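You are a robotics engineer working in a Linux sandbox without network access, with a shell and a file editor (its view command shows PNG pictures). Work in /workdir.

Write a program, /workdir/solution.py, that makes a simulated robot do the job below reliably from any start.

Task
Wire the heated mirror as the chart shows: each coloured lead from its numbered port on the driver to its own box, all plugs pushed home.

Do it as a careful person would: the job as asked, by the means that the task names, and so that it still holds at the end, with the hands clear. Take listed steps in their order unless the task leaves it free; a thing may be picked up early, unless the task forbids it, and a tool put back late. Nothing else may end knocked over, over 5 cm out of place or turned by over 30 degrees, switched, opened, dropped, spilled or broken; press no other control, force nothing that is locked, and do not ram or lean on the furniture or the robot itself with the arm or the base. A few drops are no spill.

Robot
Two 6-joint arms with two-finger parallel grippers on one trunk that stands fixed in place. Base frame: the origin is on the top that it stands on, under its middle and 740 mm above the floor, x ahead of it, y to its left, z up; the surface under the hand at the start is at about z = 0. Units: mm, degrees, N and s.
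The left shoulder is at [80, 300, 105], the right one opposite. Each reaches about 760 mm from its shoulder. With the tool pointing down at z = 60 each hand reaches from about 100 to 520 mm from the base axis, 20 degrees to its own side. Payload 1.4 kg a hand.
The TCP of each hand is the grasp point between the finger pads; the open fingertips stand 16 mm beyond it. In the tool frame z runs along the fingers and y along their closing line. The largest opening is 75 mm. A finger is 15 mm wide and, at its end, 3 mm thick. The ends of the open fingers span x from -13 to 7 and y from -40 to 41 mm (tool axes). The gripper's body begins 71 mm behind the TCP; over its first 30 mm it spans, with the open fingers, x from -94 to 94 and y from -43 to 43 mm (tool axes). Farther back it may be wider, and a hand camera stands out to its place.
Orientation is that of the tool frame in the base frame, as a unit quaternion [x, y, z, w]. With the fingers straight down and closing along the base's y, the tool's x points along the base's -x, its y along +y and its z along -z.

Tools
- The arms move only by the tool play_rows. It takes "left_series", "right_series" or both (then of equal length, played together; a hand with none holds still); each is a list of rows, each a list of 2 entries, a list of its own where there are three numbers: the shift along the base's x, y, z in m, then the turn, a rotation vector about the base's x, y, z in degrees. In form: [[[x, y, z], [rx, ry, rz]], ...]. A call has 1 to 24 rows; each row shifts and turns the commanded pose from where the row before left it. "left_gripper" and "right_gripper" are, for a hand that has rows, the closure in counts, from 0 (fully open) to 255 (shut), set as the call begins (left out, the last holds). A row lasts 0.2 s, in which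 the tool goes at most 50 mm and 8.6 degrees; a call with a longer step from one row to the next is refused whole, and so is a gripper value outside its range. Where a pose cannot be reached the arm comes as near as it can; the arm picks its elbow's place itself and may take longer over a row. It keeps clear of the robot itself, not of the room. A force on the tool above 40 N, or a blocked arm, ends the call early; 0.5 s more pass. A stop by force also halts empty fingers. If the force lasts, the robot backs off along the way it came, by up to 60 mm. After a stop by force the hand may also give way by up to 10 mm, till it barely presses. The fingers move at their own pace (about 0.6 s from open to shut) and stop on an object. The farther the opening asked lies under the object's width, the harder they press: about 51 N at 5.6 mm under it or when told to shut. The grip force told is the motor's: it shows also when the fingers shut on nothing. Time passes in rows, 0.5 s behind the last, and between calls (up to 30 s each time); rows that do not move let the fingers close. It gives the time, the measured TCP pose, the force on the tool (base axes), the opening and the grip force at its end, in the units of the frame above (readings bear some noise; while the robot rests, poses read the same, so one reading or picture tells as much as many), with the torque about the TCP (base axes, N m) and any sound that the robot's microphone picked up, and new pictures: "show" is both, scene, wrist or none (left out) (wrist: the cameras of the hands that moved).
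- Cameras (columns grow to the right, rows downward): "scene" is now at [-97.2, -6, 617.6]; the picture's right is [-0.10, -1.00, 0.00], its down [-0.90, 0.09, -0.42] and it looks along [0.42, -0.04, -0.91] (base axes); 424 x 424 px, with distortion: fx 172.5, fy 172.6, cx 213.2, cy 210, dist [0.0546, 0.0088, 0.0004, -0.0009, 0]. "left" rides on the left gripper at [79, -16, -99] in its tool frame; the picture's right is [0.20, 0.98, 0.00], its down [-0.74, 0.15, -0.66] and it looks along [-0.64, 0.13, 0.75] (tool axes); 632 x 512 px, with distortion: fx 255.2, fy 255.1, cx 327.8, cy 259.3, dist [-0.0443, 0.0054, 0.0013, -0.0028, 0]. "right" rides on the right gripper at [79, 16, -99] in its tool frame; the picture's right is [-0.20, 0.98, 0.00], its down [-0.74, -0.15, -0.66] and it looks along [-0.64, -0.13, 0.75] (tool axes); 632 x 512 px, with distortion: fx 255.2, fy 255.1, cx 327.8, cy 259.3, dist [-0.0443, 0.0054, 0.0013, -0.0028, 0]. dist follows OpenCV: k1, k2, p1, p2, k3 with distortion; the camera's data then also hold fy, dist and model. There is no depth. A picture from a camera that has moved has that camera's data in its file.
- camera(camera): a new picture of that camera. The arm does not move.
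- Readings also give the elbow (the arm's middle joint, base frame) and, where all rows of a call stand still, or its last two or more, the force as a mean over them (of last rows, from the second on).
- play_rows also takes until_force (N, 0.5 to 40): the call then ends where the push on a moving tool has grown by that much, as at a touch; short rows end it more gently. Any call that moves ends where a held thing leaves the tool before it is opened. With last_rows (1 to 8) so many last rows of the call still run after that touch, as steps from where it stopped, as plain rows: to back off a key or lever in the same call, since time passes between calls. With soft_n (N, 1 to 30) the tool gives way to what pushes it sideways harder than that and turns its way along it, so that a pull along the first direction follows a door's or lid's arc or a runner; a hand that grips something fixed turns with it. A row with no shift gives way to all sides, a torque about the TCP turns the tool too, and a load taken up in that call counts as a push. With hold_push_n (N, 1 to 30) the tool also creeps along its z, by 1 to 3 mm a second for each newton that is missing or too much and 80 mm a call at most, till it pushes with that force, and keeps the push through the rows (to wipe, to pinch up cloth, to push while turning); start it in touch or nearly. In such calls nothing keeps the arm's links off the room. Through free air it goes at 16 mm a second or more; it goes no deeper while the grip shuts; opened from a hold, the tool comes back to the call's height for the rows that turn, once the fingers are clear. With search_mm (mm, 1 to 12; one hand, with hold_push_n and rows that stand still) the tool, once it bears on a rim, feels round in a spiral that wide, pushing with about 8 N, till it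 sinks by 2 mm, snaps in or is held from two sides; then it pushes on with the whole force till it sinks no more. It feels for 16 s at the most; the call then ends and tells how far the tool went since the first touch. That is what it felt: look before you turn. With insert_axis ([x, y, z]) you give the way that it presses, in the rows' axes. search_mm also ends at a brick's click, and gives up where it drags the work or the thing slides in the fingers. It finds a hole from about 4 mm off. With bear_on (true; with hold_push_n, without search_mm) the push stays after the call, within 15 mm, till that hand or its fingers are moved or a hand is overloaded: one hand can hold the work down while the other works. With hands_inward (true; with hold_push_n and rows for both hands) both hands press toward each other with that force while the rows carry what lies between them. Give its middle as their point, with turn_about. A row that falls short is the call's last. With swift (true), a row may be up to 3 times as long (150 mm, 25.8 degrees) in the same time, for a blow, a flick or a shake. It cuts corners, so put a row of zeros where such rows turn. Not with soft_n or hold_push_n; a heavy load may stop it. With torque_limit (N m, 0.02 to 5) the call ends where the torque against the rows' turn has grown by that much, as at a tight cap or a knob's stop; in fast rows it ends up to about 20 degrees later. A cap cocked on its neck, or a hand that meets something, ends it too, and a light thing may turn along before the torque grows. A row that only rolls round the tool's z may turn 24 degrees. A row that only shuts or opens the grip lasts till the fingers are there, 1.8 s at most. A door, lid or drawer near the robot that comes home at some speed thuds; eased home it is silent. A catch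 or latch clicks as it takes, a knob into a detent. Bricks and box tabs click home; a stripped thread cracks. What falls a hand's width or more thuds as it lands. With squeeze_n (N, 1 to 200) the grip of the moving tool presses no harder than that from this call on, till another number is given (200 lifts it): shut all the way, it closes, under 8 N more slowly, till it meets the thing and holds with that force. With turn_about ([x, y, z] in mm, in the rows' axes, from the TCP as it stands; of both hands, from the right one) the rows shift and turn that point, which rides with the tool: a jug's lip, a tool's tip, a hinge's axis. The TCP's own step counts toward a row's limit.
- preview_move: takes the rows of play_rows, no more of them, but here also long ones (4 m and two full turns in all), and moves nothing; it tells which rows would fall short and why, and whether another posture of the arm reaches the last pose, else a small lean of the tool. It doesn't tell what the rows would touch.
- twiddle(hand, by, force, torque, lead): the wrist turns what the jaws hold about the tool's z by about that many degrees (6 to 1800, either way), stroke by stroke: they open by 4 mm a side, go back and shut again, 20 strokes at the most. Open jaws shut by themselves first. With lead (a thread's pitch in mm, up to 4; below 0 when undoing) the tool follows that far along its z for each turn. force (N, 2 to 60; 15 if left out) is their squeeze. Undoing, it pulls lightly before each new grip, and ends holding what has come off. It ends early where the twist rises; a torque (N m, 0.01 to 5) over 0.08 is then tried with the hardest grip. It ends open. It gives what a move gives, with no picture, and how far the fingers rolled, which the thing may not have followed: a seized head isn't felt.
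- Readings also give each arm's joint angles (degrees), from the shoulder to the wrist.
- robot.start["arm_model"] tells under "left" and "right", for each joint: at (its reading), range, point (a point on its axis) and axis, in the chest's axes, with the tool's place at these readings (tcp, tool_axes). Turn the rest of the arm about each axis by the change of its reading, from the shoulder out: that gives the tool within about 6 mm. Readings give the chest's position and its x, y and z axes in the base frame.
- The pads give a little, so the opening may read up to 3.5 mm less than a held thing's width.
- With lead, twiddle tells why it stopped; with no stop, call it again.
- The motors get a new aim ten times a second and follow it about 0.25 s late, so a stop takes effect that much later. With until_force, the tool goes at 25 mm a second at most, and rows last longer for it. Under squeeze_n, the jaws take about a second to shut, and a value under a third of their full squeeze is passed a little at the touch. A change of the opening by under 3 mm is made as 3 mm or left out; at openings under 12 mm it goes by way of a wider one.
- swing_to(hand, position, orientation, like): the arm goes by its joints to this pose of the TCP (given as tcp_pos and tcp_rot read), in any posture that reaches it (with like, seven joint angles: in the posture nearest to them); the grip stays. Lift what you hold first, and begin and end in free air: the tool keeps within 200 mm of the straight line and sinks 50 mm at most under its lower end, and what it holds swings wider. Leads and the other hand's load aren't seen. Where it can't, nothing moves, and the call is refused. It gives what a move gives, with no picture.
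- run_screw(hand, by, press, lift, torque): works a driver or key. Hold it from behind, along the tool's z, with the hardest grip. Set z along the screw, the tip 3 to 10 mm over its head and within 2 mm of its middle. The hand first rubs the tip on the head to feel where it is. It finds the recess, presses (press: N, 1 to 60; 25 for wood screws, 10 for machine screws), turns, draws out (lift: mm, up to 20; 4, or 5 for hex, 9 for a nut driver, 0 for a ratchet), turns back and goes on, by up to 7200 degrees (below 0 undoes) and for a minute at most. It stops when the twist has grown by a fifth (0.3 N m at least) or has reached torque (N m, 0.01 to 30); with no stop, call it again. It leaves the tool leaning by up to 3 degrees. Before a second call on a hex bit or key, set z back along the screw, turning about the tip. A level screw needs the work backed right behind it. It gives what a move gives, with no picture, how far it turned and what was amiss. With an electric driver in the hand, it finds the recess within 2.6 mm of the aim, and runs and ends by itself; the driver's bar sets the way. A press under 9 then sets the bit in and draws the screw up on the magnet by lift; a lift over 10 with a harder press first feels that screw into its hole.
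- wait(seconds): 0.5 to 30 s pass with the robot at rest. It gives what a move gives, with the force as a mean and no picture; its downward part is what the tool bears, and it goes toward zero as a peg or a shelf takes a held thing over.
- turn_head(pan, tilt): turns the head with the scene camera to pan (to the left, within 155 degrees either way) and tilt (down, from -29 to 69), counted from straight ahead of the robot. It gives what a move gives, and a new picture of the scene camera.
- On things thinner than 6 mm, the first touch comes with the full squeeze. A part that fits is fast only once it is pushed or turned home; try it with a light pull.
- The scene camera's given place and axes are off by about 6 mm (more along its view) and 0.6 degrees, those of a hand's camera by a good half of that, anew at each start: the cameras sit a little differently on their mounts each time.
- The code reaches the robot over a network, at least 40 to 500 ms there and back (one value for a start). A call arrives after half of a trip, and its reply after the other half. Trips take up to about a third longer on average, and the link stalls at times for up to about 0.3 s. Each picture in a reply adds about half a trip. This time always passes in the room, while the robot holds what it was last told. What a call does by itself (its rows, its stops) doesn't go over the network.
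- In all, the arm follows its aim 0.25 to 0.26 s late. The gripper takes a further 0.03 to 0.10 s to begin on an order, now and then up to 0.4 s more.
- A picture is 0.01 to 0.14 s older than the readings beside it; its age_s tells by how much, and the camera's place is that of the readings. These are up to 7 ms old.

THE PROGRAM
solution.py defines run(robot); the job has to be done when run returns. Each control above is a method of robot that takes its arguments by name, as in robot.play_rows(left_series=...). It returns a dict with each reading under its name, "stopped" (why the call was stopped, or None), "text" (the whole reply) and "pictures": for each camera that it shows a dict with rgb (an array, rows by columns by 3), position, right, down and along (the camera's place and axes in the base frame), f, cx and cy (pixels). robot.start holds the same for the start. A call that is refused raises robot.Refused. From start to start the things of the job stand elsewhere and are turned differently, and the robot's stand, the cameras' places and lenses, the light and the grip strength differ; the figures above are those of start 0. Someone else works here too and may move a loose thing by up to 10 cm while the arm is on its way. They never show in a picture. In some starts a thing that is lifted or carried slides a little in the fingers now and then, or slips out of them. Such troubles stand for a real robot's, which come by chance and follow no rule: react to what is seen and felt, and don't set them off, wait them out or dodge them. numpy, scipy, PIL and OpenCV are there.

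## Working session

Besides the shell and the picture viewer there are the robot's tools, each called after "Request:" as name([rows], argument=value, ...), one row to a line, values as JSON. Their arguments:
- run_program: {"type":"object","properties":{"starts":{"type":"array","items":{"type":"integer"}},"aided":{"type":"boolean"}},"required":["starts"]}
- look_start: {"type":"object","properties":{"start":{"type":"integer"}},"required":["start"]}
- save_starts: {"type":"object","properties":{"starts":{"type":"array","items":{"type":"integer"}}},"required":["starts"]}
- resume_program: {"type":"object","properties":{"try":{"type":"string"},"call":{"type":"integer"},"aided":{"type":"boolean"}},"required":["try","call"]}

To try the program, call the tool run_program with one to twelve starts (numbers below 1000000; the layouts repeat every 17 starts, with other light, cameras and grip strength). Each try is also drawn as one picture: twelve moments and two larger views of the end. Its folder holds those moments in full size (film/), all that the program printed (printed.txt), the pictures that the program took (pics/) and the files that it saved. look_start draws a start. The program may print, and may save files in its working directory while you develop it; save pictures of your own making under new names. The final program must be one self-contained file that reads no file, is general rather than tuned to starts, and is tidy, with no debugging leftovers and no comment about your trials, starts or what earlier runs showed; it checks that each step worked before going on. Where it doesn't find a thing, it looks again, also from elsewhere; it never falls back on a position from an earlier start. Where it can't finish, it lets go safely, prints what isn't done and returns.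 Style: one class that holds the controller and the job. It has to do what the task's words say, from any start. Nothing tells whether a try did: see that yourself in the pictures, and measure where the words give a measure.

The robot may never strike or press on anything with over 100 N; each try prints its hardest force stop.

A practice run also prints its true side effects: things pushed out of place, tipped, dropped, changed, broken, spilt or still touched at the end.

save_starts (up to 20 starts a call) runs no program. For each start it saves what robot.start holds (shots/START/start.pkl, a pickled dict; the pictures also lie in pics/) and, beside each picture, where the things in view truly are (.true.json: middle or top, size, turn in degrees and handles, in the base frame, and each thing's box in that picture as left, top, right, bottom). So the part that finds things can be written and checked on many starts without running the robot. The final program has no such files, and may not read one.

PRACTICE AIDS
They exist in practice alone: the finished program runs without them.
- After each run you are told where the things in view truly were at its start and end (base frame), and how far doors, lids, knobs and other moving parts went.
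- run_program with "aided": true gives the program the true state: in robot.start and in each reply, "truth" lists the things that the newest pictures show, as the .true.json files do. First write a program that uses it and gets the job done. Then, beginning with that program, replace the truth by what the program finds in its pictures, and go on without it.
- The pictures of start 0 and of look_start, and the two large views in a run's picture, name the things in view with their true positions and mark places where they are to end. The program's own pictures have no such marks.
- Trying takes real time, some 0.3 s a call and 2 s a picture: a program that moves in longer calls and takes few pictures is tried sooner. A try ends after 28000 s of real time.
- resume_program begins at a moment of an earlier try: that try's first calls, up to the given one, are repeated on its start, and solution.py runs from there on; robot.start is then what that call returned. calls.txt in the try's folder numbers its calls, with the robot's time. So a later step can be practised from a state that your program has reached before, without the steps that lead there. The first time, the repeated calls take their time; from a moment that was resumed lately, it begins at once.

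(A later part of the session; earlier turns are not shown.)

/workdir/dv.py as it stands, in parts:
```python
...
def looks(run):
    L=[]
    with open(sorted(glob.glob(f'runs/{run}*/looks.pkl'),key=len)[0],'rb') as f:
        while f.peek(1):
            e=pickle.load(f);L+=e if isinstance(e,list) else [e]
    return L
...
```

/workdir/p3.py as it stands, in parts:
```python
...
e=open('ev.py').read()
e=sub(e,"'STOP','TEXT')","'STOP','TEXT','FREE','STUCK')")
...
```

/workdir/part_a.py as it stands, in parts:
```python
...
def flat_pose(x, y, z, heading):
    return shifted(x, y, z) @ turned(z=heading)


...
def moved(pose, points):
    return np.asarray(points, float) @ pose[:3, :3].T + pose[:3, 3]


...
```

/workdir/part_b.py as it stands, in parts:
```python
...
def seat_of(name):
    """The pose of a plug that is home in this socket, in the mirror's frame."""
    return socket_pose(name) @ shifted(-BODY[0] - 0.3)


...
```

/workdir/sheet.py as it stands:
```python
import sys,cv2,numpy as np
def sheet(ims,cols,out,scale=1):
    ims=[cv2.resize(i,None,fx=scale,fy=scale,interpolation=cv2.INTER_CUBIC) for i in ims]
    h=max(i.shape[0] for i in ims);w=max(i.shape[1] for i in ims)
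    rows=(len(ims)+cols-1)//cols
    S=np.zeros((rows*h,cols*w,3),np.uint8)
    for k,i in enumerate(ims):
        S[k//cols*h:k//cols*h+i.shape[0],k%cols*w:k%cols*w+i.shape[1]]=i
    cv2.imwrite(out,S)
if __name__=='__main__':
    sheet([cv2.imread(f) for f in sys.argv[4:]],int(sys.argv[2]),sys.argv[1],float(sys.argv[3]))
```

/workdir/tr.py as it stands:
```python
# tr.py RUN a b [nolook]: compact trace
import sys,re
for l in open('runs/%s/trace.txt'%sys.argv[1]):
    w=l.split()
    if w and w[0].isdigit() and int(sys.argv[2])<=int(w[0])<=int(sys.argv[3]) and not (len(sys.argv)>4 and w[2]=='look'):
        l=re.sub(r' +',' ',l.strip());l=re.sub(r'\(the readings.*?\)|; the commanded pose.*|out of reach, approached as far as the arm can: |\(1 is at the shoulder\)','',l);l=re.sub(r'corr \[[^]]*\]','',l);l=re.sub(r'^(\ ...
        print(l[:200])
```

Request:
run_program(starts=[42,45,41,39,51,53,55,60,63,64,65,67], aided=true)

```text
start 42: the program ran to its end; ended at 1280 s after 720 calls; force stops 0; side effects: none; picture: runs/040_start42/film.png
truly, at the start (base frame, mm): yellow lead middle [371.0, -586.0, 11.0]; yellow plug middle [259.0, -536.0, 15.0], turned -104.0 degrees; yellow plug middle [249.0, -577.0, 15.0], turned -104.0 degrees; blue lead middle [402.0, 255.0, 11.0]; blue plug middle [277.0, 260.0, 15.0], turned -82.0 degrees; blue plug middle [283.0, 218.0, 15.0], turned -82.0 degrees; red lead middle [351.0, -667.0, 11.0]; red plug middle [239.0, -618.0, 15.0], turned -104.0 degrees; red plug middle [229.0, -659.0, 15.0], turned -104.0 degrees; green lead middle [413.0, 172.0, 11.0]; green plug middle [291.0, 177.0, 15.0], turned -82.0 degrees; green plug middle [296.0, 135.0, 15.0], turned -82.0 degrees; lead board middle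 [378.0, 210.0, 4.0], turned -82.0 degrees; heated mirror middle [321.0, -173.0, 27.0], turned -86.0 degrees; wiring chart middle [630.0, 195.0, 133.0], turned -90.0 degrees; small red t-shirt middle [612.0, -190.0, 22.0], its own corners (two of the hem, then the upper outer ends) [[561.0, -213.0, 3.0], [616.0, -184.0, 2.0], [644.0, -252.0, 1.0], [568.0, -75.0, 2.0]], the middle of its top edge [657.0, -155.0, 2.0], 22% lying open
truly, at the end (base frame, mm): yellow lead middle [288.0, -59.0, 32.0]; yellow plug middle [382.0, -106.0, 34.0], turned 95.0 degrees; yellow plug middle [375.0, -14.0, 34.0], turned 116.0 degrees; blue lead middle [247.0, -159.0, 20.0]; blue plug middle [251.0, -300.0, 34.0], turned 6.0 degrees; blue plug middle [388.0, -148.0, 34.0], turned 96.0 degrees; red lead middle [249.0, -197.0, 41.0]; red plug middle [386.0, -190.0, 34.0], turned 96.0 degrees; red plug middle [229.0, -67.0, 34.0], turned 5.0 degrees; green lead middle [280.0, -285.0, 37.0]; green plug middle [404.0, -323.0, 34.0], turned 95.0 degrees; green plug middle [392.0, -232.0, 34.0], turned 96.0 degrees; cable board middle [332.0, -619.0, 4.0], turned -104.0 degrees; lead board middle [378.0, 210.0, 4.0], turned -82.0 degrees
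All plugs are home.

start 45: the program ran to its end; ended at 1184 s after 746 calls; force stops 0; side effects: none; picture: runs/040_start45/film.png
truly, at the start (base frame, mm): yellow lead middle [357.0, -476.0, 11.0]; yellow plug middle [235.0, -461.0, 15.0], turned -87.0 degrees; yellow plug middle [238.0, -503.0, 15.0], turned -87.0 degrees; blue lead middle [404.0, 265.0, 11.0]; blue plug middle [281.0, 288.0, 15.0], turned -91.0 degrees; blue plug middle [281.0, 246.0, 15.0], turned -91.0 degrees; red lead middle [361.0, -560.0, 11.0]; red plug middle [240.0, -545.0, 15.0], turned -87.0 degrees; red plug middle [242.0, -587.0, 15.0], turned -87.0 degrees; green lead middle [403.0, 181.0, 11.0]; green plug middle [283.0, 204.0, 15.0], turned -91.0 degrees; green plug middle [282.0, 162.0, 15.0], turned -91.0 degrees; lead board middle [374.0, 224.0, 4.0], turned -91.0 degrees; heated mirror middle [319.0, -152.0, 27.0], turned -86.0 degrees; wiring chart middle [630.0, 195.0, 133.0], turned -90.0 degrees; small red t-shirt middle [612.0, -190.0, 22.0], its own corners (two of the hem, then the upper outer ends) [[561.0, -213.0, 3.0], [616.0, -184.0, 2.0], [644.0, -252.0, 1.0], [568.0, -75.0, 2.0]], the middle of its top edge [657.0, -155.0, 2.0], 22% lying open
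truly, at the end (base frame, mm): yellow lead middle [261.0, -48.0, 31.0]; yellow plug middle [378.0, -84.0, 34.0], turned 94.0 degrees; yellow plug middle [374.0, 7.0, 34.0], turned 94.0 degrees; blue lead middle [244.0, -134.0, 23.0]; blue plug middle [242.0, -275.0, 34.0], turned 4.0 degrees; blue plug middle [383.0, -126.0, 34.0], turned 94.0 degrees; red lead middle [246.0, -174.0, 40.0]; red plug middle [384.0, -168.0, 34.0], turned 94.0 degrees; red plug middle [226.0, -42.0, 35.0], turned 4.0 degrees; green lead middle [272.0, -262.0, 37.0]; green plug middle [394.0, -302.0, 34.0], turned 93.0 degrees; green plug middle [387.0, -210.0, 34.0], turned 94.0 degrees; cable board middle [329.0, -520.0, 4.0], turned -87.0 degrees; lead board middle [374.0, 224.0, 4.0], turned -91.0 degrees
All plugs are home.

start 41: the program ran to its end; ended at 1347 s after 795 calls; force stops 1, the hardest at 40 N; side effects: none; picture: runs/040_start41/film.png
truly, at the start (base frame, mm): yellow lead middle [371.0, -537.0, 11.0]; yellow plug middle [248.0, -532.0, 15.0], turned -102.0 degrees; blue lead middle [383.0, 280.0, 11.0]; blue plug middle [260.0, 304.0, 15.0], turned -91.0 degrees; blue plug middle [259.0, 262.0, 15.0], turned -91.0 degrees; red lead middle [353.0, -619.0, 11.0]; red plug middle [239.0, -573.0, 15.0], turned -102.0 degrees; red plug middle [230.0, -614.0, 15.0], turned -102.0 degrees; green lead middle [381.0, 196.0, 11.0]; green plug middle [261.0, 219.0, 15.0], turned -91.0 degrees; green plug middle [260.0, 178.0, 15.0], turned -91.0 degrees; lead board middle [352.0, 239.0, 4.0], turned -91.0 degrees; heated mirror middle [318.0, -148.0, 27.0], turned -102.0 degrees; wiring chart middle [627.0, 197.0, 133.0], turned -87.0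 degrees; small red t-shirt middle [612.0, -190.0, 22.0], its own corners (two of the hem, then the upper outer ends) [[561.0, -213.0, 3.0], [616.0, -184.0, 2.0], [644.0, -252.0, 1.0], [568.0, -75.0, 2.0]], the middle of its top edge [657.0, -155.0, 2.0], 22% lying open; cable board middle [332.0, -572.0, 4.0], turned -102.0 degrees
truly, at the end (base frame, mm): yellow lead middle [287.0, -36.0, 31.0]; yellow plug middle [393.0, -99.0, 34.0], turned 78.0 degrees; yellow plug middle [413.0, -9.0, 34.0], turned 79.0 degrees; blue lead middle [245.0, -104.0, 27.0]; blue plug middle [211.0, -246.0, 34.0], turned -11.0 degrees; blue plug middle [387.0, -140.0, 34.0], turned 78.0 degrees; red lead middle [240.0, -163.0, 25.0]; red plug middle [376.0, -180.0, 34.0], turned 77.0 degrees; red plug middle [258.0, -17.0, 34.0], turned 169.0 degrees; green lead middle [246.0, -233.0, 32.0]; green plug middle [351.0, -312.0, 34.0], turned 78.0 degrees; green plug middle [367.0, -222.0, 34.0], turned 79.0 degrees; cable board middle [333.0, -572.0, 4.0], turned -102.0 degrees; lead board middle [352.0, 239.0, 4.0], turned -91.0 degrees
Setback: the left hand did not arrive
Setback: the left hand did not arrive
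All plugs are home.

start 39: the program ran to its end; ended at 1155 s after 742 calls; force stops 0; side effects: none; picture: runs/040_start39/film.png
truly, at the start (base frame, mm): yellow lead middle [360.0, -579.0, 11.0]; yellow plug middle [238.0, -578.0, 15.0], turned -81.0 degrees; yellow plug middle [244.0, -619.0, 15.0], turned -81.0 degrees; blue lead middle [396.0, 195.0, 11.0]; blue plug middle [282.0, 245.0, 15.0], turned -104.0 degrees; blue plug middle [272.0, 204.0, 15.0], turned -104.0 degrees; red lead middle [374.0, -662.0, 11.0]; red plug middle [251.0, -661.0, 15.0], turned -81.0 degrees; red plug middle [258.0, -702.0, 15.0], turned -81.0 degrees; green lead middle [376.0, 113.0, 11.0]; green plug middle [264.0, 163.0, 15.0], turned -104.0 degrees; green plug middle [254.0, 122.0, 15.0], turned -104.0 degrees; heated mirror middle [300.0, -220.0, 27.0], turned -101.0 degrees; lead board middle [357.0, 161.0, 4.0], turned -104.0 degrees; small red t-shirt middle [612.0, -190.0, 22.0], its own corners (two of the hem, then the upper outer ends) [[561.0, -213.0, 3.0], [616.0, -184.0, 2.0], [644.0, -252.0, 1.0], [568.0, -75.0, 2.0]], the middle of its top edge [657.0, -155.0, 2.0], 22% lying open; wiring chart middle [630.0, 162.0, 133.0], turned -90.0 degrees
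truly, at the end (base frame, mm): yellow lead middle [275.0, -104.0, 23.0]; yellow plug middle [375.0, -170.0, 34.0], turned 79.0 degrees; yellow plug middle [394.0, -81.0, 33.0], turned -68.0 degrees; blue lead middle [230.0, -176.0, 29.0]; blue plug middle [195.0, -320.0, 34.0], turned -11.0 degrees; blue plug middle [369.0, -212.0, 34.0], turned 79.0 degrees; red lead middle [230.0, -212.0, 46.0]; red plug middle [359.0, -253.0, 34.0], turned 79.0 degrees; red plug middle [239.0, -91.0, 33.0], turned 2.0 degrees; green lead middle [228.0, -310.0, 37.0]; green plug middle [335.0, -385.0, 34.0], turned 79.0 degrees; green plug middle [351.0, -294.0, 34.0], turned 80.0 degrees; cable board middle [338.0, -626.0, 4.0], turned -81.0 degrees; heated mirror middle [301.0, -220.0, 27.0], turned -101.0 degrees
All plugs are home.

start 51: the program ran to its end; ended at 1239 s after 742 calls; force stops 0; side effects: none; picture: runs/040_start51/film.png
truly, at the start (base frame, mm): yellow lead middle [384.0, -384.0, 11.0]; yellow plug middle [262.0, -372.0, 15.0], turned -86.0 degrees; yellow plug middle [265.0, -414.0, 15.0], turned -86.0 degrees; blue lead middle [352.0, 390.0, 11.0]; blue plug middle [230.0, 365.0, 15.0], turned -88.0 degrees; red lead middle [390.0, -468.0, 11.0]; red plug middle [268.0, -456.0, 15.0], turned -86.0 degrees; red plug middle [271.0, -498.0, 15.0], turned -86.0 degrees; green lead middle [355.0, 306.0, 11.0]; green plug middle [234.0, 323.0, 15.0], turned -88.0 degrees; green plug middle [235.0, 281.0, 15.0], turned -88.0 degrees; lead board middle [324.0, 347.0, 4.0], turned -88.0 degrees; cable board middle [357.0, -429.0, 4.0], turned -86.0 degrees; wiring chart middle [612.0, 290.0, 133.0], turned -92.0 degrees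; heated mirror middle [288.0, -26.0, 27.0], turned -101.0 degrees; folded green t-shirt middle [615.0, -499.0, 10.0], turned -1.0 degrees
truly, at the end (base frame, mm): yellow lead middle [260.0, 101.0, 35.0]; yellow plug middle [363.0, 23.0, 34.0], turned 79.0 degrees; yellow plug middle [382.0, 113.0, 34.0], turned 79.0 degrees; blue lead middle [212.0, 16.0, 22.0]; blue plug middle [182.0, -125.0, 34.0], turned -11.0 degrees; blue plug middle [357.0, -19.0, 34.0], turned 79.0 degrees; red lead middle [208.0, -38.0, 24.0]; red plug middle [346.0, -59.0, 34.0], turned 79.0 degrees; red plug middle [227.0, 103.0, 34.0], turned 169.0 degrees; green lead middle [218.0, -120.0, 31.0]; green plug middle [322.0, -191.0, 33.0], turned 79.0 degrees; green plug middle [338.0, -101.0, 34.0], turned 79.0 degrees; cable board middle [357.0, -429.0, 4.0], turned -86.0 degrees; lead board middle [324.0, 347.0, 4.0], turned -88.0 degrees
All plugs are home.

start 53: the program ran to its end; ended at 1219 s after 738 calls; force stops 0; side effects: none; picture: runs/040_start53/film.png
truly, at the start (base frame, mm): yellow lead middle [371.0, -308.0, 11.0]; yellow plug middle [250.0, -287.0, 15.0], turned -90.0 degrees; yellow plug middle [250.0, -329.0, 15.0], turned -90.0 degrees; blue lead middle [379.0, 544.0, 11.0]; blue plug middle [263.0, 590.0, 15.0], turned -102.0 degrees; blue plug middle [254.0, 549.0, 15.0], turned -102.0 degrees; red lead middle [371.0, -392.0, 11.0]; red plug middle [251.0, -371.0, 15.0], turned -90.0 degrees; red plug middle [251.0, -413.0, 15.0], turned -90.0 degrees; green lead middle [361.0, 462.0, 11.0]; green plug middle [248.0, 507.0, 15.0], turned -102.0 degrees; green plug middle [239.0, 466.0, 15.0], turned -102.0 degrees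; cable board middle [341.0, -350.0, 4.0], turned -90.0 degrees; folded blue t-shirt middle [618.0, -347.0, 31.0], turned 1.0 degrees; lead board middle [341.0, 509.0, 4.0], turned -102.0 degrees; folded green t-shirt middle [615.0, -349.0, 10.0], turned -1.0 degrees
truly, at the end (base frame, mm): yellow lead middle [246.0, 130.0, 34.0]; yellow plug middle [359.0, 76.0, 34.0], turned 85.0 degrees; yellow plug middle [368.0, 167.0, 34.0], turned 86.0 degrees; blue lead middle [215.0, 53.0, 36.0]; blue plug middle [197.0, -93.0, 34.0], turned -6.0 degrees; blue plug middle [357.0, 34.0, 34.0], turned 85.0 degrees; red lead middle [208.0, -4.0, 21.0]; red plug middle [352.0, -8.0, 34.0], turned 85.0 degrees; red plug middle [215.0, 140.0, 34.0], turned 175.0 degrees; green lead middle [229.0, -91.0, 33.0]; green plug middle [343.0, -142.0, 34.0], turned 86.0 degrees; green plug middle [348.0, -50.0, 34.0], turned 86.0 degrees; lead board middle [341.0, 509.0, 4.0], turned -102.0 degrees; cable board middle [341.0, -350.0, 4.0], turned -90.0 degrees
All plugs are home.

start 55: the program ran to its end; ended at 1212 s after 725 calls; force stops 0; side effects: none; picture: runs/040_start55/film.png
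truly, at the start (base frame, mm): yellow lead middle [378.0, -224.0, 11.0]; yellow plug middle [259.0, -196.0, 15.0], turned -93.0 degrees; yellow plug middle [256.0, -238.0, 15.0], turned -93.0 degrees; blue lead middle [391.0, 544.0, 11.0]; blue plug middle [267.0, 548.0, 15.0], turned -82.0 degrees; blue plug middle [273.0, 506.0, 15.0], turned -82.0 degrees; red lead middle [374.0, -307.0, 11.0]; red plug middle [254.0, -280.0, 15.0], turned -93.0 degrees; red plug middle [252.0, -322.0, 15.0], turned -93.0 degrees; green lead middle [403.0, 461.0, 11.0]; green plug middle [281.0, 465.0, 15.0], turned -82.0 degrees; green plug middle [287.0, 423.0, 15.0], turned -82.0 degrees; cable board middle [346.0, -264.0, 4.0], turned -93.0 degrees; lead board middle [368.0, 498.0, 4.0], turned -82.0 degrees; folded blue t-shirt middle [618.0, -297.0, 31.0], turned 1.0 degrees; folded green t-shirt middle [615.0, -299.0, 10.0], turned -1.0 degrees
truly, at the end (base frame, mm): yellow lead middle [267.0, 288.0, 56.0]; yellow plug middle [382.0, 334.0, 34.0], turned -178.0 degrees; yellow plug middle [382.0, 242.0, 34.0], turned 158.0 degrees; blue lead middle [239.0, 203.0, 22.0]; blue plug middle [238.0, 57.0, 34.0], turned 2.0 degrees; blue plug middle [384.0, 200.0, 34.0], turned 92.0 degrees; red lead middle [249.0, 146.0, 29.0]; red plug middle [232.0, 291.0, 34.0], turned 2.0 degrees; red plug middle [384.0, 158.0, 34.0], turned -90.0 degrees; green lead middle [270.0, 82.0, 22.0]; green plug middle [390.0, 24.0, 34.0], turned 91.0 degrees; green plug middle [385.0, 116.0, 34.0], turned 92.0 degrees; lead board middle [368.0, 498.0, 4.0], turned -82.0 degrees; cable board middle [346.0, -264.0, 4.0], turned -93.0 degrees
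All plugs are home.

start 60: the program ran to its end; ended at 1215 s after 799 calls; force stops 1, the hardest at 40 N; side effects: none; picture: runs/040_start60/film.png
truly, at the start (base frame, mm): yellow lead middle [372.0, -124.0, 11.0]; yellow plug middle [249.0, -123.0, 15.0], turned -80.0 degrees; yellow plug middle [256.0, -165.0, 15.0], turned -80.0 degrees; blue lead middle [346.0, 632.0, 11.0]; blue plug middle [226.0, 597.0, 15.0], turned -64.0 degrees; blue plug middle [244.0, 559.0, 15.0], turned -64.0 degrees; red lead middle [386.0, -206.0, 11.0]; red plug middle [263.0, -206.0, 15.0], turned -80.0 degrees; red plug middle [270.0, -247.0, 15.0], turned -80.0 degrees; green lead middle [383.0, 556.0, 11.0]; green plug middle [265.0, 522.0, 15.0], turned -64.0 degrees; green plug middle [283.0, 485.0, 15.0], turned -64.0 degrees; heated mirror middle [303.0, 167.0, 27.0], turned -87.0 degrees; cable board middle [349.0, -170.0, 4.0], turned -80.0 degrees; folded blue t-shirt middle [618.0, -247.0, 31.0], turned 1.0 degrees; folded green t-shirt middle [615.0, -249.0, 10.0], turned -1.0 degrees
truly, at the end (base frame, mm): yellow lead middle [241.0, 268.0, 37.0]; yellow plug middle [360.0, 235.0, 34.0], turned 93.0 degrees; yellow plug middle [356.0, 326.0, 34.0], turned 94.0 degrees; blue lead middle [227.0, 177.0, 41.0]; blue plug middle [223.0, 45.0, 34.0], turned -177.0 degrees; blue plug middle [365.0, 193.0, 34.0], turned 93.0 degrees; red lead middle [223.0, 139.0, 26.0]; red plug middle [364.0, 151.0, 34.0], turned 93.0 degrees; red plug middle [209.0, 278.0, 34.0], turned -177.0 degrees; green lead middle [254.0, 55.0, 33.0]; green plug middle [376.0, 17.0, 34.0], turned 94.0 degrees; green plug middle [368.0, 109.0, 34.0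], turned 93.0 degrees; lead board middle [341.0, 582.0, 4.0], turned -64.0 degrees; heated mirror middle [301.0, 168.0, 27.0], turned -87.0 degrees
All plugs are home.

start 63: the program ran to its end; ended at 1071 s after 706 calls; force stops 0; side effects: none; picture: runs/040_start63/film.png
truly, at the start (base frame, mm): yellow lead middle [366.0, -359.0, 11.0]; yellow plug middle [258.0, -301.0, 15.0], turned -108.0 degrees; yellow plug middle [245.0, -341.0, 15.0], turned -108.0 degrees; blue lead middle [386.0, 442.0, 11.0]; blue plug middle [275.0, 499.0, 15.0], turned -107.0 degrees; blue plug middle [262.0, 459.0, 15.0], turned -107.0 degrees; red lead middle [340.0, -439.0, 11.0]; red plug middle [232.0, -381.0, 15.0], turned -108.0 degrees; green lead middle [361.0, 362.0, 11.0]; green plug middle [252.0, 418.0, 15.0], turned -107.0 degrees; green plug middle [239.0, 378.0, 15.0], turned -107.0 degrees; lead board middle [344.0, 411.0, 4.0], turned -107.0 degrees; cable board middle [325.0, -390.0, 4.0], turned -108.0 degrees; folded blue t-shirt middle [618.0, -397.0, 31.0], turned 1.0 degrees; folded green t-shirt middle [615.0, -399.0, 10.0], turned -1.0 degrees; heated mirror middle [290.0, 9.0, 27.0], turned -83.0 degrees
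truly, at the end (base frame, mm): yellow lead middle [225.0, 111.0, 36.0]; yellow plug middle [346.0, 79.0, 34.0], turned 96.0 degrees; yellow plug middle [337.0, 171.0, 34.0], turned 97.0 degrees; blue lead middle [209.0, 30.0, 33.0]; blue plug middle [219.0, -117.0, 34.0], turned 7.0 degrees; blue plug middle [353.0, 38.0, 34.0], turned 97.0 degrees; red lead middle [213.0, -29.0, 26.0]; red plug middle [356.0, -4.0, 34.0], turned 97.0 degrees; red plug middle [192.0, 114.0, 34.0], turned -174.0 degrees; green lead middle [249.0, -103.0, 32.0]; green plug middle [373.0, -137.0, 34.0], turned 96.0 degrees; green plug middle [360.0, -46.0, 34.0], turned 97.0 degrees; lead board middle [345.0, 411.0, 4.0], turned -107.0 degrees; cable board middle [325.0, -390.0, 4.0], turned -108.0 degrees
All plugs are home.

start 64: the program ran to its end; ended at 1324 s after 730 calls; force stops 0; side effects: none; picture: runs/040_start64/film.png
truly, at the start (base frame, mm): yellow lead middle [328.0, -247.0, 11.0]; yellow plug middle [213.0, -203.0, 15.0], turned -101.0 degrees; yellow plug middle [205.0, -244.0, 15.0], turned -101.0 degrees; blue lead middle [342.0, 496.0, 11.0]; blue plug middle [226.0, 539.0, 15.0], turned -101.0 degrees; blue plug middle [218.0, 498.0, 15.0], turned -101.0 degrees; red lead middle [312.0, -329.0, 11.0]; red plug middle [197.0, -285.0, 15.0], turned -101.0 degrees; red plug middle [189.0, -327.0, 15.0], turned -101.0 degrees; green lead middle [327.0, 413.0, 11.0]; cable board middle [290.0, -282.0, 4.0], turned -101.0 degrees; folded blue t-shirt middle [568.0, -347.0, 31.0], turned 1.0 degrees; wiring chart middle [577.0, 413.0, 133.0], turned -89.0 degrees; folded green t-shirt middle [565.0, -349.0, 10.0], turned -1.0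 degrees; lead board middle [305.0, 460.0, 4.0], turned -101.0 degrees; heated mirror middle [279.0, 69.0, 27.0], turned -93.0 degrees
truly, at the end (base frame, mm): yellow lead middle [230.0, 174.0, 35.0]; yellow plug middle [345.0, 130.0, 34.0], turned 87.0 degrees; yellow plug middle [351.0, 221.0, 34.0], turned 88.0 degrees; blue lead middle [201.0, 101.0, 33.0]; blue plug middle [189.0, -45.0, 34.0], turned -2.0 degrees; blue plug middle [345.0, 88.0, 34.0], turned 88.0 degrees; red lead middle [200.0, 47.0, 26.0]; red plug middle [341.0, 46.0, 34.0], turned 87.0 degrees; red plug middle [199.0, 189.0, 34.0], turned 177.0 degrees; green lead middle [223.0, -38.0, 32.0]; green plug middle [337.0, -88.0, 34.0], turned 88.0 degrees; green plug middle [339.0, 4.0, 34.0], turned 87.0 degrees; lead board middle [305.0, 460.0, 4.0], turned -101.0 degrees; cable board middle [290.0, -282.0, 4.0], turned -101.0 degrees
All plugs are home.

start 65: the program ran to its end; ended at 1433 s after 760 calls; force stops 1, the hardest at 40 N; side effects: none; picture: runs/040_start65/film.png
truly, at the start (base frame, mm): yellow lead middle [355.0, -545.0, 11.0]; yellow plug middle [235.0, -571.0, 15.0], turned -68.0 degrees; yellow plug middle [251.0, -609.0, 15.0], turned -68.0 degrees; blue lead middle [399.0, 247.0, 11.0]; blue plug middle [276.0, 266.0, 15.0], turned -89.0 degrees; blue plug middle [277.0, 224.0, 15.0], turned -89.0 degrees; red lead middle [386.0, -623.0, 11.0]; red plug middle [266.0, -648.0, 15.0], turned -68.0 degrees; red plug middle [282.0, -687.0, 15.0], turned -68.0 degrees; green lead middle [401.0, 163.0, 11.0]; green plug middle [280.0, 182.0, 15.0], turned -89.0 degrees; green plug middle [281.0, 140.0, 15.0], turned -89.0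 degrees; lead board middle [370.0, 205.0, 4.0], turned -89.0 degrees; heated mirror middle [317.0, -199.0, 27.0], turned -87.0 degrees; small red t-shirt middle [612.0, -190.0, 22.0], its own corners (two of the hem, then the upper outer ends) [[561.0, -213.0, 3.0], [616.0, -184.0, 2.0], [644.0, -252.0, 1.0], [568.0, -75.0, 2.0]], the middle of its top edge [657.0, -155.0, 2.0], 22% lying open; wiring chart middle [631.0, 155.0, 133.0], turned -89.0 degrees
truly, at the end (base frame, mm): yellow lead middle [278.0, -82.0, 37.0]; yellow plug middle [369.0, -135.0, 34.0], turned 95.0 degrees; yellow plug middle [361.0, -44.0, 33.0], turned 110.0 degrees; blue lead middle [234.0, -190.0, 21.0]; blue plug middle [240.0, -331.0, 34.0], turned 6.0 degrees; blue plug middle [376.0, -177.0, 34.0], turned 96.0 degrees; red lead middle [259.0, -242.0, 31.0]; red plug middle [376.0, -219.0, 34.0], turned 95.0 degrees; red plug middle [215.0, -100.0, 34.0], turned -176.0 degrees; green lead middle [269.0, -305.0, 29.0]; green plug middle [393.0, -352.0, 34.0], turned 95.0 degrees; green plug middle [382.0, -261.0, 34.0], turned 96.0 degrees; cable board middle [343.0, -595.0, 4.0], turned -68.0 degrees; heated mirror middle [312.0, -205.0, 27.0], turned -84.0 degrees; lead board middle [370.0, 205.0, 4.0], turned -89.0 degrees
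All plugs are home.

start 67: the program ran to its end; ended at 1371 s after 894 calls; force stops 1, the hardest at 40 N; side effects: none; picture: runs/040_start67/film.png
truly, at the start (base frame, mm): yellow lead middle [385.0, -179.0, 11.0]; yellow plug middle [263.0, -167.0, 15.0], turned -86.0 degrees; yellow plug middle [266.0, -209.0, 15.0], turned -86.0 degrees; blue lead middle [409.0, 498.0, 11.0]; blue plug middle [287.0, 523.0, 15.0], turned -92.0 degrees; blue plug middle [285.0, 481.0, 15.0], turned -92.0 degrees; red lead middle [391.0, -263.0, 11.0]; red plug middle [269.0, -251.0, 15.0], turned -86.0 degrees; red plug middle [272.0, -293.0, 15.0], turned -86.0 degrees; green lead middle [406.0, 414.0, 11.0]; green plug middle [286.0, 439.0, 15.0], turned -92.0 degrees; green plug middle [284.0, 397.0, 15.0], turned -92.0 degrees; cable board middle [358.0, -224.0, 4.0], turned -86.0 degrees; lead board middle [377.0, 457.0, 4.0], turned -92.0 degrees; folded blue t-shirt middle [618.0, -297.0, 31.0], turned 1.0 degrees; folded green t-shirt middle [615.0, -299.0, 10.0], turned -1.0 degrees
truly, at the end (base frame, mm): yellow lead middle [233.0, 201.0, 21.0]; yellow plug middle [342.0, 184.0, 34.0], turned 75.0 degrees; yellow plug middle [344.0, 276.0, 34.0], turned 91.0 degrees; blue lead middle [203.0, 126.0, 26.0]; blue plug middle [194.0, 3.0, 34.0], turned 0.0 degrees; blue plug middle [344.0, 142.0, 34.0], turned 90.0 degrees; red lead middle [205.0, 98.0, 32.0]; red plug middle [342.0, 100.0, 34.0], turned 89.0 degrees; red plug middle [193.0, 236.0, 34.0], turned 180.0 degrees; green lead middle [233.0, 35.0, 22.0]; green plug middle [345.0, -34.0, 34.0], turned 90.0 degrees; green plug middle [343.0, 58.0, 34.0], turned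 90.0 degrees; lead board middle [377.0, 457.0, 4.0], turned -92.0 degrees; cable board middle [358.0, -224.0, 4.0], turned -86.0 degrees
Setback: something keeps the fingers from the yellow plug
Setback: something keeps the fingers from the yellow plug
Setback: the left hand was held back, as by a cord
Setback: the fingers did not close on the blue plug
All plugs are home.
```

```bash
cd /workdir
cp part_a.py bak40_a.py; cp part_b.py bak40_b.py
for r in runs/040_*; do echo "== $r snaps $(grep -c 'HEARD.*snap' $r/trace.txt) $(grep -E 'HEARD' $r/trace.txt | grep -v snap | cut -c1-60 | tr '\n' ';')"; grep -E "TEXT|STOP|SETBACK|NOROOM|NOTE|FAILED|LOST" $r/trace.txt | grep -v "SETBACK None"| cut -c1-170; done
```

```text
== runs/040_start39 snaps 8 
== runs/040_start41 snaps 8 
379  657 SETBACK the left hand did not arrive
425  751 STOP stopped in row 13 (left hand): the force on the tool passed its limit at 40 N (the readings are from after the stop); the commanded pose is now the measured
== runs/040_start42 snaps 8 
== runs/040_start45 snaps 8 
== runs/040_start51 snaps 8 
== runs/040_start53 snaps 8 
== runs/040_start55 snaps 8 
549  924 STOP stopped in row 13 (left hand): the arm was blocked; the commanded pose is now the measured one
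== runs/040_start60 snaps 8 
197  321 STOP stopped in row 11 (left hand): the arm was blocked; the commanded pose is now the measured one
216  341 STOP stopped in row 12 (right hand): the arm was blocked (hand on something outside); the commanded pose is now the measured one
430  668 STOP stopped in row 10 (right hand): the force on the tool passed its limit at 40 N (the readings are from after the stop); the commanded pose is now the measure
== runs/040_start63 snaps 8 
== runs/040_start64 snaps 8 
== runs/040_start65 snaps 8 
660 1260 STOP stopped in row 13 (right hand): the force on the tool passed its limit at 40 N (the readings are from after the stop); the commanded pose is now the measure
== runs/040_start67 snaps 8 
326  508 SETBACK something keeps the fingers from the yellow plug
342  550 SETBACK something keeps the fingers from the yellow plug
392  637 SETBACK the left hand was held back, as by a cord
395  647 NOTE TOW yellow [-54.6 -75.5 155.9]
653 1010 STOP stopped in row 10 (right hand): the arm was blocked; the commanded pose is now the measured one
670 1028 SETBACK the fingers did not close on the blue plug
795 1230 STOP stopped in row 14 (right hand): the force on the tool passed its limit at 40 N (the readings are from after the stop); the commanded pose is now the measure
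```

```bash
cd /workdir && python3 t71.py 040; for r in runs/040_*; do echo $r $(sed -n '/INSPECT/,$p' $r/trace.txt | grep " depth " | awk '{print $NF}' | tr '\n' ' '); done; cat runs/040_start42/printed.txt; head -3 runs/040_start42/calls.txt
```

```text
41 396 yel l0 LAMPA lying [(5, 0), (2, 0), (-1, 0)] h [-1.7, -0.1, 0.9, -0.8] perr -1 d [ 0.9 -0.1  1.5]  14 20 ST 26 S
41 664 red r0 3 lying [(5, 5), (0, 5), (-1, 5)] h [-0.7, -0.6, 0.7, -0.7] perr 5 d [ 2.5 -0.7 -2. ]  14 20 26 S
45 440 blu l0 2 lying [(3, 3), (-4, 3), (3, 3)] h [-1.3, 0.4, 1.1, -0.8] perr 2 d [-1.3 -0.1 -1.4]  14 FR 16 22 S
55 517 yel l0 LAMPA lying [(0, 0), (0, 0), (0, 0)] h [-2.9, -0.3, 0.3, 1.8] perr 0 d [-0.1  0.2  1.7]  14 20 ST 26 S
60 167 yel l0 LAMPA lying [(6, 0), (6, 0), (0, 0)] h [-2.5, -0.2, 1.3, -3.4] perr -4 d [-2.2 -0.1  2.2]  14 20 ST 26 ST 16 ST 22 S
60 365 gre r0 LAMPB lying [(18, 18), (-3, 18), (3, 18)] h [0.2, -0.9, 0.4, 1.2] perr 15 d [ 1.7 -0.9 -3.1]  14 20 26 ST 16 22 30 ST 16 24 ST 33 S
65 627 red r0 3 lying [(0, 1), (-15, 1), (-8, 1)] h [0.2, -0.8, 0.8, 0.6] perr 6 d [ 5.4 -0.8 -4. ]  14 20 ST 26 S
65 683 red r0 HEATER lying [(-2, 0), (-3, 0), (-4, 0)] h [-4.1, -0.2, 2.3, -1.7] perr 0 d [ 2.8 -1.4 -1.4]  14 20 26 ST 16 22 S
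67 762 red r0 3 lying [(7, 13), (13, 13), (15, 13)] h [-1.3, -0.5, 0.4, -2.8] perr 2 d [ 1.3 -0.5 -1.9]  14 20 ST 26 S
96 9
runs/040_start39 -0.4 0.1 -0.7 -0.5 -0.9 -0.4 -0.8 0.2
runs/040_start41 -0.7 -0.4 -0.7 -0.2 -0.9 -0.7 -1.5 -0.7
runs/040_start42 -1.2 -0.5 0.4 2.8 -0.7 -0.6 -0.8 -0.9
runs/040_start45 -1.1 -0.4 -0.7 -1.0 -0.5 -0.8 -1.0 -1.4
runs/040_start51 0.4 0.4 0.1 -0.1 -0.5 -0.4 0.1 -0.9
runs/040_start53 0.1 0.4 -0.4 -0.4 -0.6 -0.9 -0.4 -0.4
runs/040_start55 -1.0 -0.9 -0.3 -0.9 0.3 -0.6 -0.6 -0.6
runs/040_start60 -1.0 -0.8 -0.4 0.7 -0.6 -0.7 0.1 -0.8
runs/040_start63 -1.2 -0.0 -0.3 -0.6 -0.3 -0.9 0.1 -0.1
runs/040_start64 -0.3 1.1 -0.3 -0.7 -0.5 0.0 -0.4 -0.8
runs/040_start65 -0.8 -1.1 -0.7 0.3 -0.7 -0.5 0.8 -0.4
runs/040_start67 -0.7 -0.8 -1.1 -0.4 -0.6 -0.1 -0.6 -1.1
All plugs are home.
1 3.5 s play_rows
2 7.1 s play_rows
3 8.5 s turn_head
```

```bash
cd /workdir && cat > seats.py <<'E'
# seats.py: reads "truly, at the end" lines on stdin; fits the mirror to the plugs; prints each plug's offset from its seat
import re,sys
exec(open('part_a.py').read()+open('part_b.py').read())
W={'yellow':['1','LAMP A'],'blue':['2','SENSOR'],'red':['3','HEATER'],'green':['4','LAMP B']}
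from scipy.optimize import least_squares
def check(P):
    best=None
    for flips in product((0,1),repeat=4):
        names=[n for c in W for n in W[c]];Q=np.array([P[c][i^f] for c,f in zip(W,flips) for i in (0,1)]);S=np.array([seat_of(n)[:3,3] for n in names])
        r=least_squares(lambda p:(moved(flat_pose(p[0],p[1],0,p[2]),S)-Q)[:,:2].ravel(),[*Q[:,:2].mean(0),0])
        if best is None or r.cost<best[0]: best=(r.cost,r.x,names,Q)
    _,p,names,Q=best;M=flat_pose(p[0],p[1],0,p[2])
    return p,{n:moved(inv(M@seat_of(n)),q) for n,q in zip(names,Q)}
for l in sys.stdin:
    if not l.strip(): continue
    tag,rest=l.split(':',1);v=np.array([float(x) for x in rest.split()]).reshape(4,2,3);p,E=check(dict(zip(W,v)))
    print(tag,np.round(p,1),'along',[round(float(e[0]),1) for e in E.values()],'max across %.1f'%max(norm(e[1:]) for e in E.values()))
E
python3 seats.py <<'E'
42: 382 -106 34 375 -14 34 251 -300 34 388 -148 34 386 -190 34 229 -67 34 404 -323 34 392 -232 34
39: 375 -170 34 394 -81 33 195 -320 34 369 -212 34 359 -253 34 239 -91 33 335 -385 34 351 -294 34
55: 382 334 34 382 242 34 238 57 34 384 200 34 232 291 34 384 158 34 390 24 34 385 116 34
65: 369 -135 34 361 -44 33 240 -331 34 376 -177 34 376 -219 34 215 -100 34 393 -352 34 382 -261 34
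67: 342 184 34 344 276 34 194 3 34 344 142 34 342 100 34 193 236 34 345 -34 34 343 58 34
E
python3 tr.py 040_start41 335 385 nolook | cut -c1-170; python3 ev.py 040_start67 | cut -c1-200
```

```text
42 [ 324.1 -175.     5.3] along [0.6, -0.0, 2.7, 2.5, -3.2, 1.2, -1.2, 0.1] max across 1.2
39 [ 300.7 -220.7  -10.8] along [-0.0, -0.3, 2.0, 2.2, -0.2, 0.6, -0.3, -1.2] max across 1.2
55 [320.2 177.    1.6] along [0.1, 0.4, 0.9, 2.5, -0.3, 1.2, -0.4, -0.2] max across 1.1
65 [ 312.2 -205.3    6.2] along [0.5, 0.1, 2.9, 2.1, -1.6, -0.1, -0.1, -1.2] max across 1.3
67 [279.  120.5   0.3] along [-0.1, 0.2, 1.7, 1.8, -0.6, 0.8, 0.2, -0.5] max across 1.2
346 haul ok 12 maxlag 4
347 at [-22.1 -0.3 52.6 0.6 -2.5 -0.2] true [-20.3 -0.8 56.5] 96 held [ 2.4 0.4 2.2 -4.2]
349 at [-10. -1.2 12.1 -0.4 -2.6 0.1] true [-8. -1.7 15.5] 94 held [ 3.1 0.5 3.4 -7.6]
352 ADVANCE yellow LAMP A
354 seek yellow calls 2 [-98.4 -15.4 18.7 1.1 123.4] [(218, -143, 19, -158.0, 88)]
354 plan yellow LAMP A from [-98.4 -15.4 123.4] [inf inf inf 2.4 inf inf inf 1.7 2.8 3.1 3.4 inf 2.4 inf] 7 END lean 30
356 plug [ 238.8 -139.7 20.8 0. 13.8 112.8] [(218, -143, 19, -158.0, 88)]
356 plan yellow LAMP A from [-99.8 -14.5 122.8] [inf 2.6 inf 2.4 inf inf inf 2.4 2.8 3.1 inf 3.4 2.4 inf] 12 END lean 30
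358 plug [ 239.1 -140.2 18.9 0. 2.3 113.1] [(218, -143, 19, -158.0, 88)]
361 took right 7 gap 12.0 calls 3 [-6.1 0. -4.2]
361 slacken gap 12.0 [-99.9 -16.5 18.5 0.2 0.5 122.9]
361 INSERT yellow right 7 LAMP A lean 30 mirror [ 339.1 -141. -10. ] [(318, -148, 27, -102.0, 0)]
371 haul ok 9 maxlag 5
372 at [-33.9 -4. 40.6 30.3 -0.1 0.6] true [-35.6 -3.4 40. ] 89 held [-1.7 0.1 1. -1.3]
374 at [-33.7 2.5 4.6 30.4 0. 0. ] true [-34.8 2.9 4. ] 89 held [-1.4 -0.1 1.1 -2.3]
376 at [-27.4 -0.5 -2.7 29.4 0.1 -0.2] true [-29.1 -0. -3. ] 89 held [-1. -0.2 0.9 -2.5]
379 SETBACK the left hand did not arrive
384 ADVANCE yellow LAMP A
 @(-13,-379,-175) @(-15,-287,-174) @(12,282,178) @(15,368,178)
22 gre>4 @(12,282,178) LAY l1(-80,-30,-120)
57 gre>4 @(-69,-13,-125) INS l0/-20 p14 p20 SEATED
98 gre>LAMPB @(80,267,126) LAY l1(-80,15,-120)
137 gre>LAMPB @(-80,18,-109) LAY l0(10,-150,12)
162 gre>LAMPB @(14,-151,10) INS r3/0 p14 p20 SEATED
204 yel>1 @(-15,-288,-176) LAY r0(-80,30,144)
237 yel>1 @(-58,5,138) LAY r3(10,45,24)
265 yel>1 @(5,46,74) INS l0/0 p14 p20 SEATED
308 yel>LAMPA @(92,-243,-124) SETBACK something keeps the fingers from the yellow plug
   ... x1
344 yel>LAMPA @(91,-243,-123) LAY r0(-50,-75,132)
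371 yel>LAMPA @(-56,-77,157) LAY l1(10,150,72) SETBACK the left hand was held back, as by a cord
393 yel>LAMPA @(-55,-76,156) NOTE TOW yellow [-54.6 -75.5 155.9] CARRIED
412 yel>LAMPA @(-40,94,-155) LAY l1(10,150,72)
437 yel>LAMPA @(2,128,77) INS l0/0 p14 SEATED
475 blu>2 @(7,364,-180) LAY l1(-80,15,-120)
511 blu>2 @(-78,16,-113) INS l0/-10 p14 SEATED
550 blu>SENSOR @(2,392,73) LAY l0(-35,-75,-84)
587 blu>SENSOR @(-27,-61,-27) INS r2/10 p14 FREE p16 FREE p16 p24 STOP p33 STUCK SETBACK the fingers did not close on the blue plug
672 blu>SENSOR @(-90,-100,-110) INS r2/10 p14 p20 p26 SEATED
714 red>3 @(-6,-380,-175) LAY r0(-20,-75,132)
749 red>3 @(-18,-78,127) INS r3/0 p14 p20 STOP p26 SEATED
798 red>HEATER @(-16,-398,-79) LAY r0(-20,-90,132)
836 red>HEATER @(-24,-93,108) INS l3/30 p14 SEATED INSPECT -0.7 -0.8 -1.1 -0.4 -0.6 -0.1 -0.6 -1.1 SETBACK None END 8 real 3318 s cpu 299
```

View /workdir/runs/040_start39/film.png

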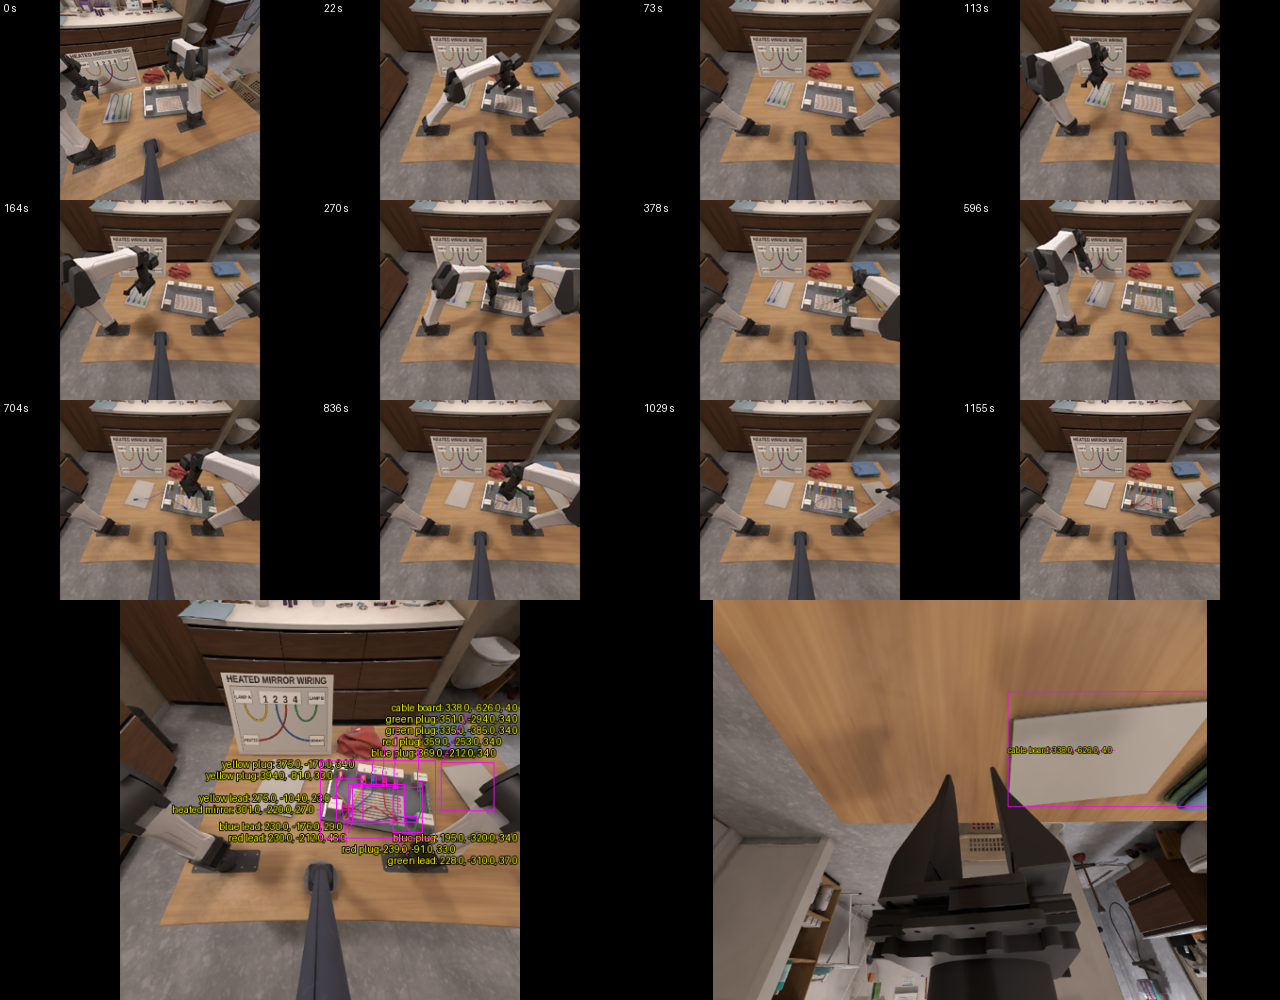

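```bash
cd /workdir && python3 ev.py 040_start42 | tail -6 | cut -c1-200; grep -n "INSERT red" runs/040_start42/trace.txt | cut -c1-80; cat > t73.py <<'E'
# t73.py RUN colour: true position of the seated plugs of a colour over time, in the seat's frame (mirror from green/yellow/blue truth)
import sys
from dv import *
L=looks(sys.argv[1]);c=sys.argv[2];name=sys.argv[3];last=None
for e in L:
    if e['hand']=='scene' or not e['reg']: continue
    T=[t for t in e['truth'] if t['name']==c+' plug'];S=e['mirror']@seat_of(name)
    for t in T:
        if norm(np.array(t['centre'])-S[:3,3])<22 and t['centre'][2]>28:
            k=(tuple(t['centre']),t.get('yaw'),t.get('tilt'))
            if k!=last: print(e['n'],k,'held' if e['held'] else '',name in e['seated'])
            last=k
E
python3 t73.py 040_start42 red 3
```

```text
463 blu>SENSOR @(-9,381,86) LAY l1(-80,15,-144)
497 blu>SENSOR @(-82,14,-112) INS r0/0 p14 p20 p26 SEATED
540 red>3 @(-121,-436,162) LAY r0(-35,15,96)
578 red>3 @(-31,13,88) INS r3/0 p14 p20 p26 SEATED
622 red>HEATER @(-113,-374,-101) LAY r3(-80,15,120)
658 red>HEATER @(-82,13,50) INS l3/-10 p14 p20 SEATED INSPECT -1.2 -0.5 0.4 2.8 -0.7 -0.6 -0.8 -0.9 SETBACK None END 8 real 3014 s cpu 234
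393:587 1051 INSERT red right 7 3 lean 0 mirror [ 316.  -164.6    6. ] [(321, -1
448:671 1201 INSERT red left 3 HEATER lean -10 mirror [ 317.6 -168.1    6.7] [(3Traceback (most recent call last):
  File "/workdir/t73.py", line 7, in <module>
    T=[t for t in e['truth'] if t['name']==c+' plug'];S=e['mirror']@seat_of(name)
                                                                    ^^^^^^^
NameError: name 'seat_of' is not defined
```

```bash
cd /workdir && sed -i 's/^L=looks/seat_of=lambda n: socket_pose(n)@shifted(-14.3)\nL=looks/' t73.py && python3 t73.py 040_start42 red 3; python3 tr.py 040_start42 598 624 nolook | cut -c1-140; grep -n "HEARD" runs/040_start42/trace.txt | tail -3; echo; python3 t73.py 040_start65 red 3;  python3 tr.py 040_start65 648 670 nolook | cut -c1-140
```

```text
607 ((365.0, -191.0, 39.0), 95.0, 86) held False
609 ((367.0, -190.0, 39.0), 95.0, 86) held False
613 ((374.0, -191.0, 38.0), 95.0, 85) held False
653 ((386.0, -190.0, 35.0), 95.0, 89) held True
660 ((386.0, -190.0, 34.0), 95.0, 89)  True
685 ((386.0, -190.0, 34.0), 95.0, 90) held True
705 ((386.0, -190.0, 34.0), 96.0, 90)  True
598 at [-31.4 -0.5 2.2 -0.3 -0.4 -0.4] true [-37.9 0.2 7. ] 86 held [-0.6 -0.7 1.4 -1.2]
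600 at [-26.2 1.6 0.5 -0.1 -0.3 0.1] true [-32.8 1.8 5. ] 85 held [-0.4 -0.7 1.2 -1.2]
605 braced left [ 13.8 152.9 17.8] tilt 17 calls 5
607 at [-14.9 -0.1 1. -0.1 -0.5 0. ] true [-20.9 -0. 6. ] 86 held [-0.3 -0.7 1.1 -1.8]
609 at [-12.3 0.7 1.2 -0.1 -0.5 -0. ] true [-18.8 0.8 6. ] 86 held [-0.3 -0.6 1.2 -2.1]
612 push 14
613 at [-6. -0.5 1. -0.6 0. -0.3] true [-11.9 -0.7 5. ] 85 held [-0.3 -0.7 1.3 -1.8]
615 push 20
616 at [-6.1 -1. 1.1 -0.6 0.1 -0.3] true [-11.9 -0.7 5. ] 85 held [-0.1 -0.7 1.1 -2. ]
618 HEARD snap
618 push 26 snap
618 SEATED 3 [ 316.1 -165.5 6. ]
622 ADVANCE red HEATER
358:536  962 HEARD snap
413:618 1099 HEARD snap
467:698 1238 HEARD snap

649 ((364.0, -217.0, 39.0), 93.0, 85) held False
651 ((364.0, -217.0, 38.0), 93.0, 85) held False
655 ((377.0, -217.0, 36.0), 93.0, 85) held False
696 ((382.0, -217.0, 34.0), 94.0, 89) held True
704 ((382.0, -217.0, 34.0), 94.0, 90) held True
745 ((376.0, -219.0, 34.0), 95.0, 91)  True
649 at [-12.2 -0.3 2. -0.3 -0.9 -0.2] true [-17.5 0.6 6. ] 85 held [-0.1 -0.8 1. 0.9]
651 at [-12.1 -0.2 1. -0.5 -0.7 -0.3] true [-17.5 0.6 5. ] 85 held [ 0.2 -0.8 0.8 0.6]
654 push 14
655 at [ 0.7 -0.5 -0.6 0. -1.1 -0.2] true [-4.5 -0.1 3. ] 85 held [ 0.1 -0.8 0.8 1.7]
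657 push 20
658 at [ 1.1 -0.4 -0.6 -0.2 -1.3 -0.3] true [-4.5 -0.1 3. ] 85 held [ 0.2 -0.8 0.8 1.5]
660 STOP stopped in row 13 (right hand): the force on the tool passed its limit at 40 N 
660 HEARD snap
660 push 26 snap
660 SEATED 3 [ 317.7 -193.6 4.2]
664 ADVANCE red HEATER
```

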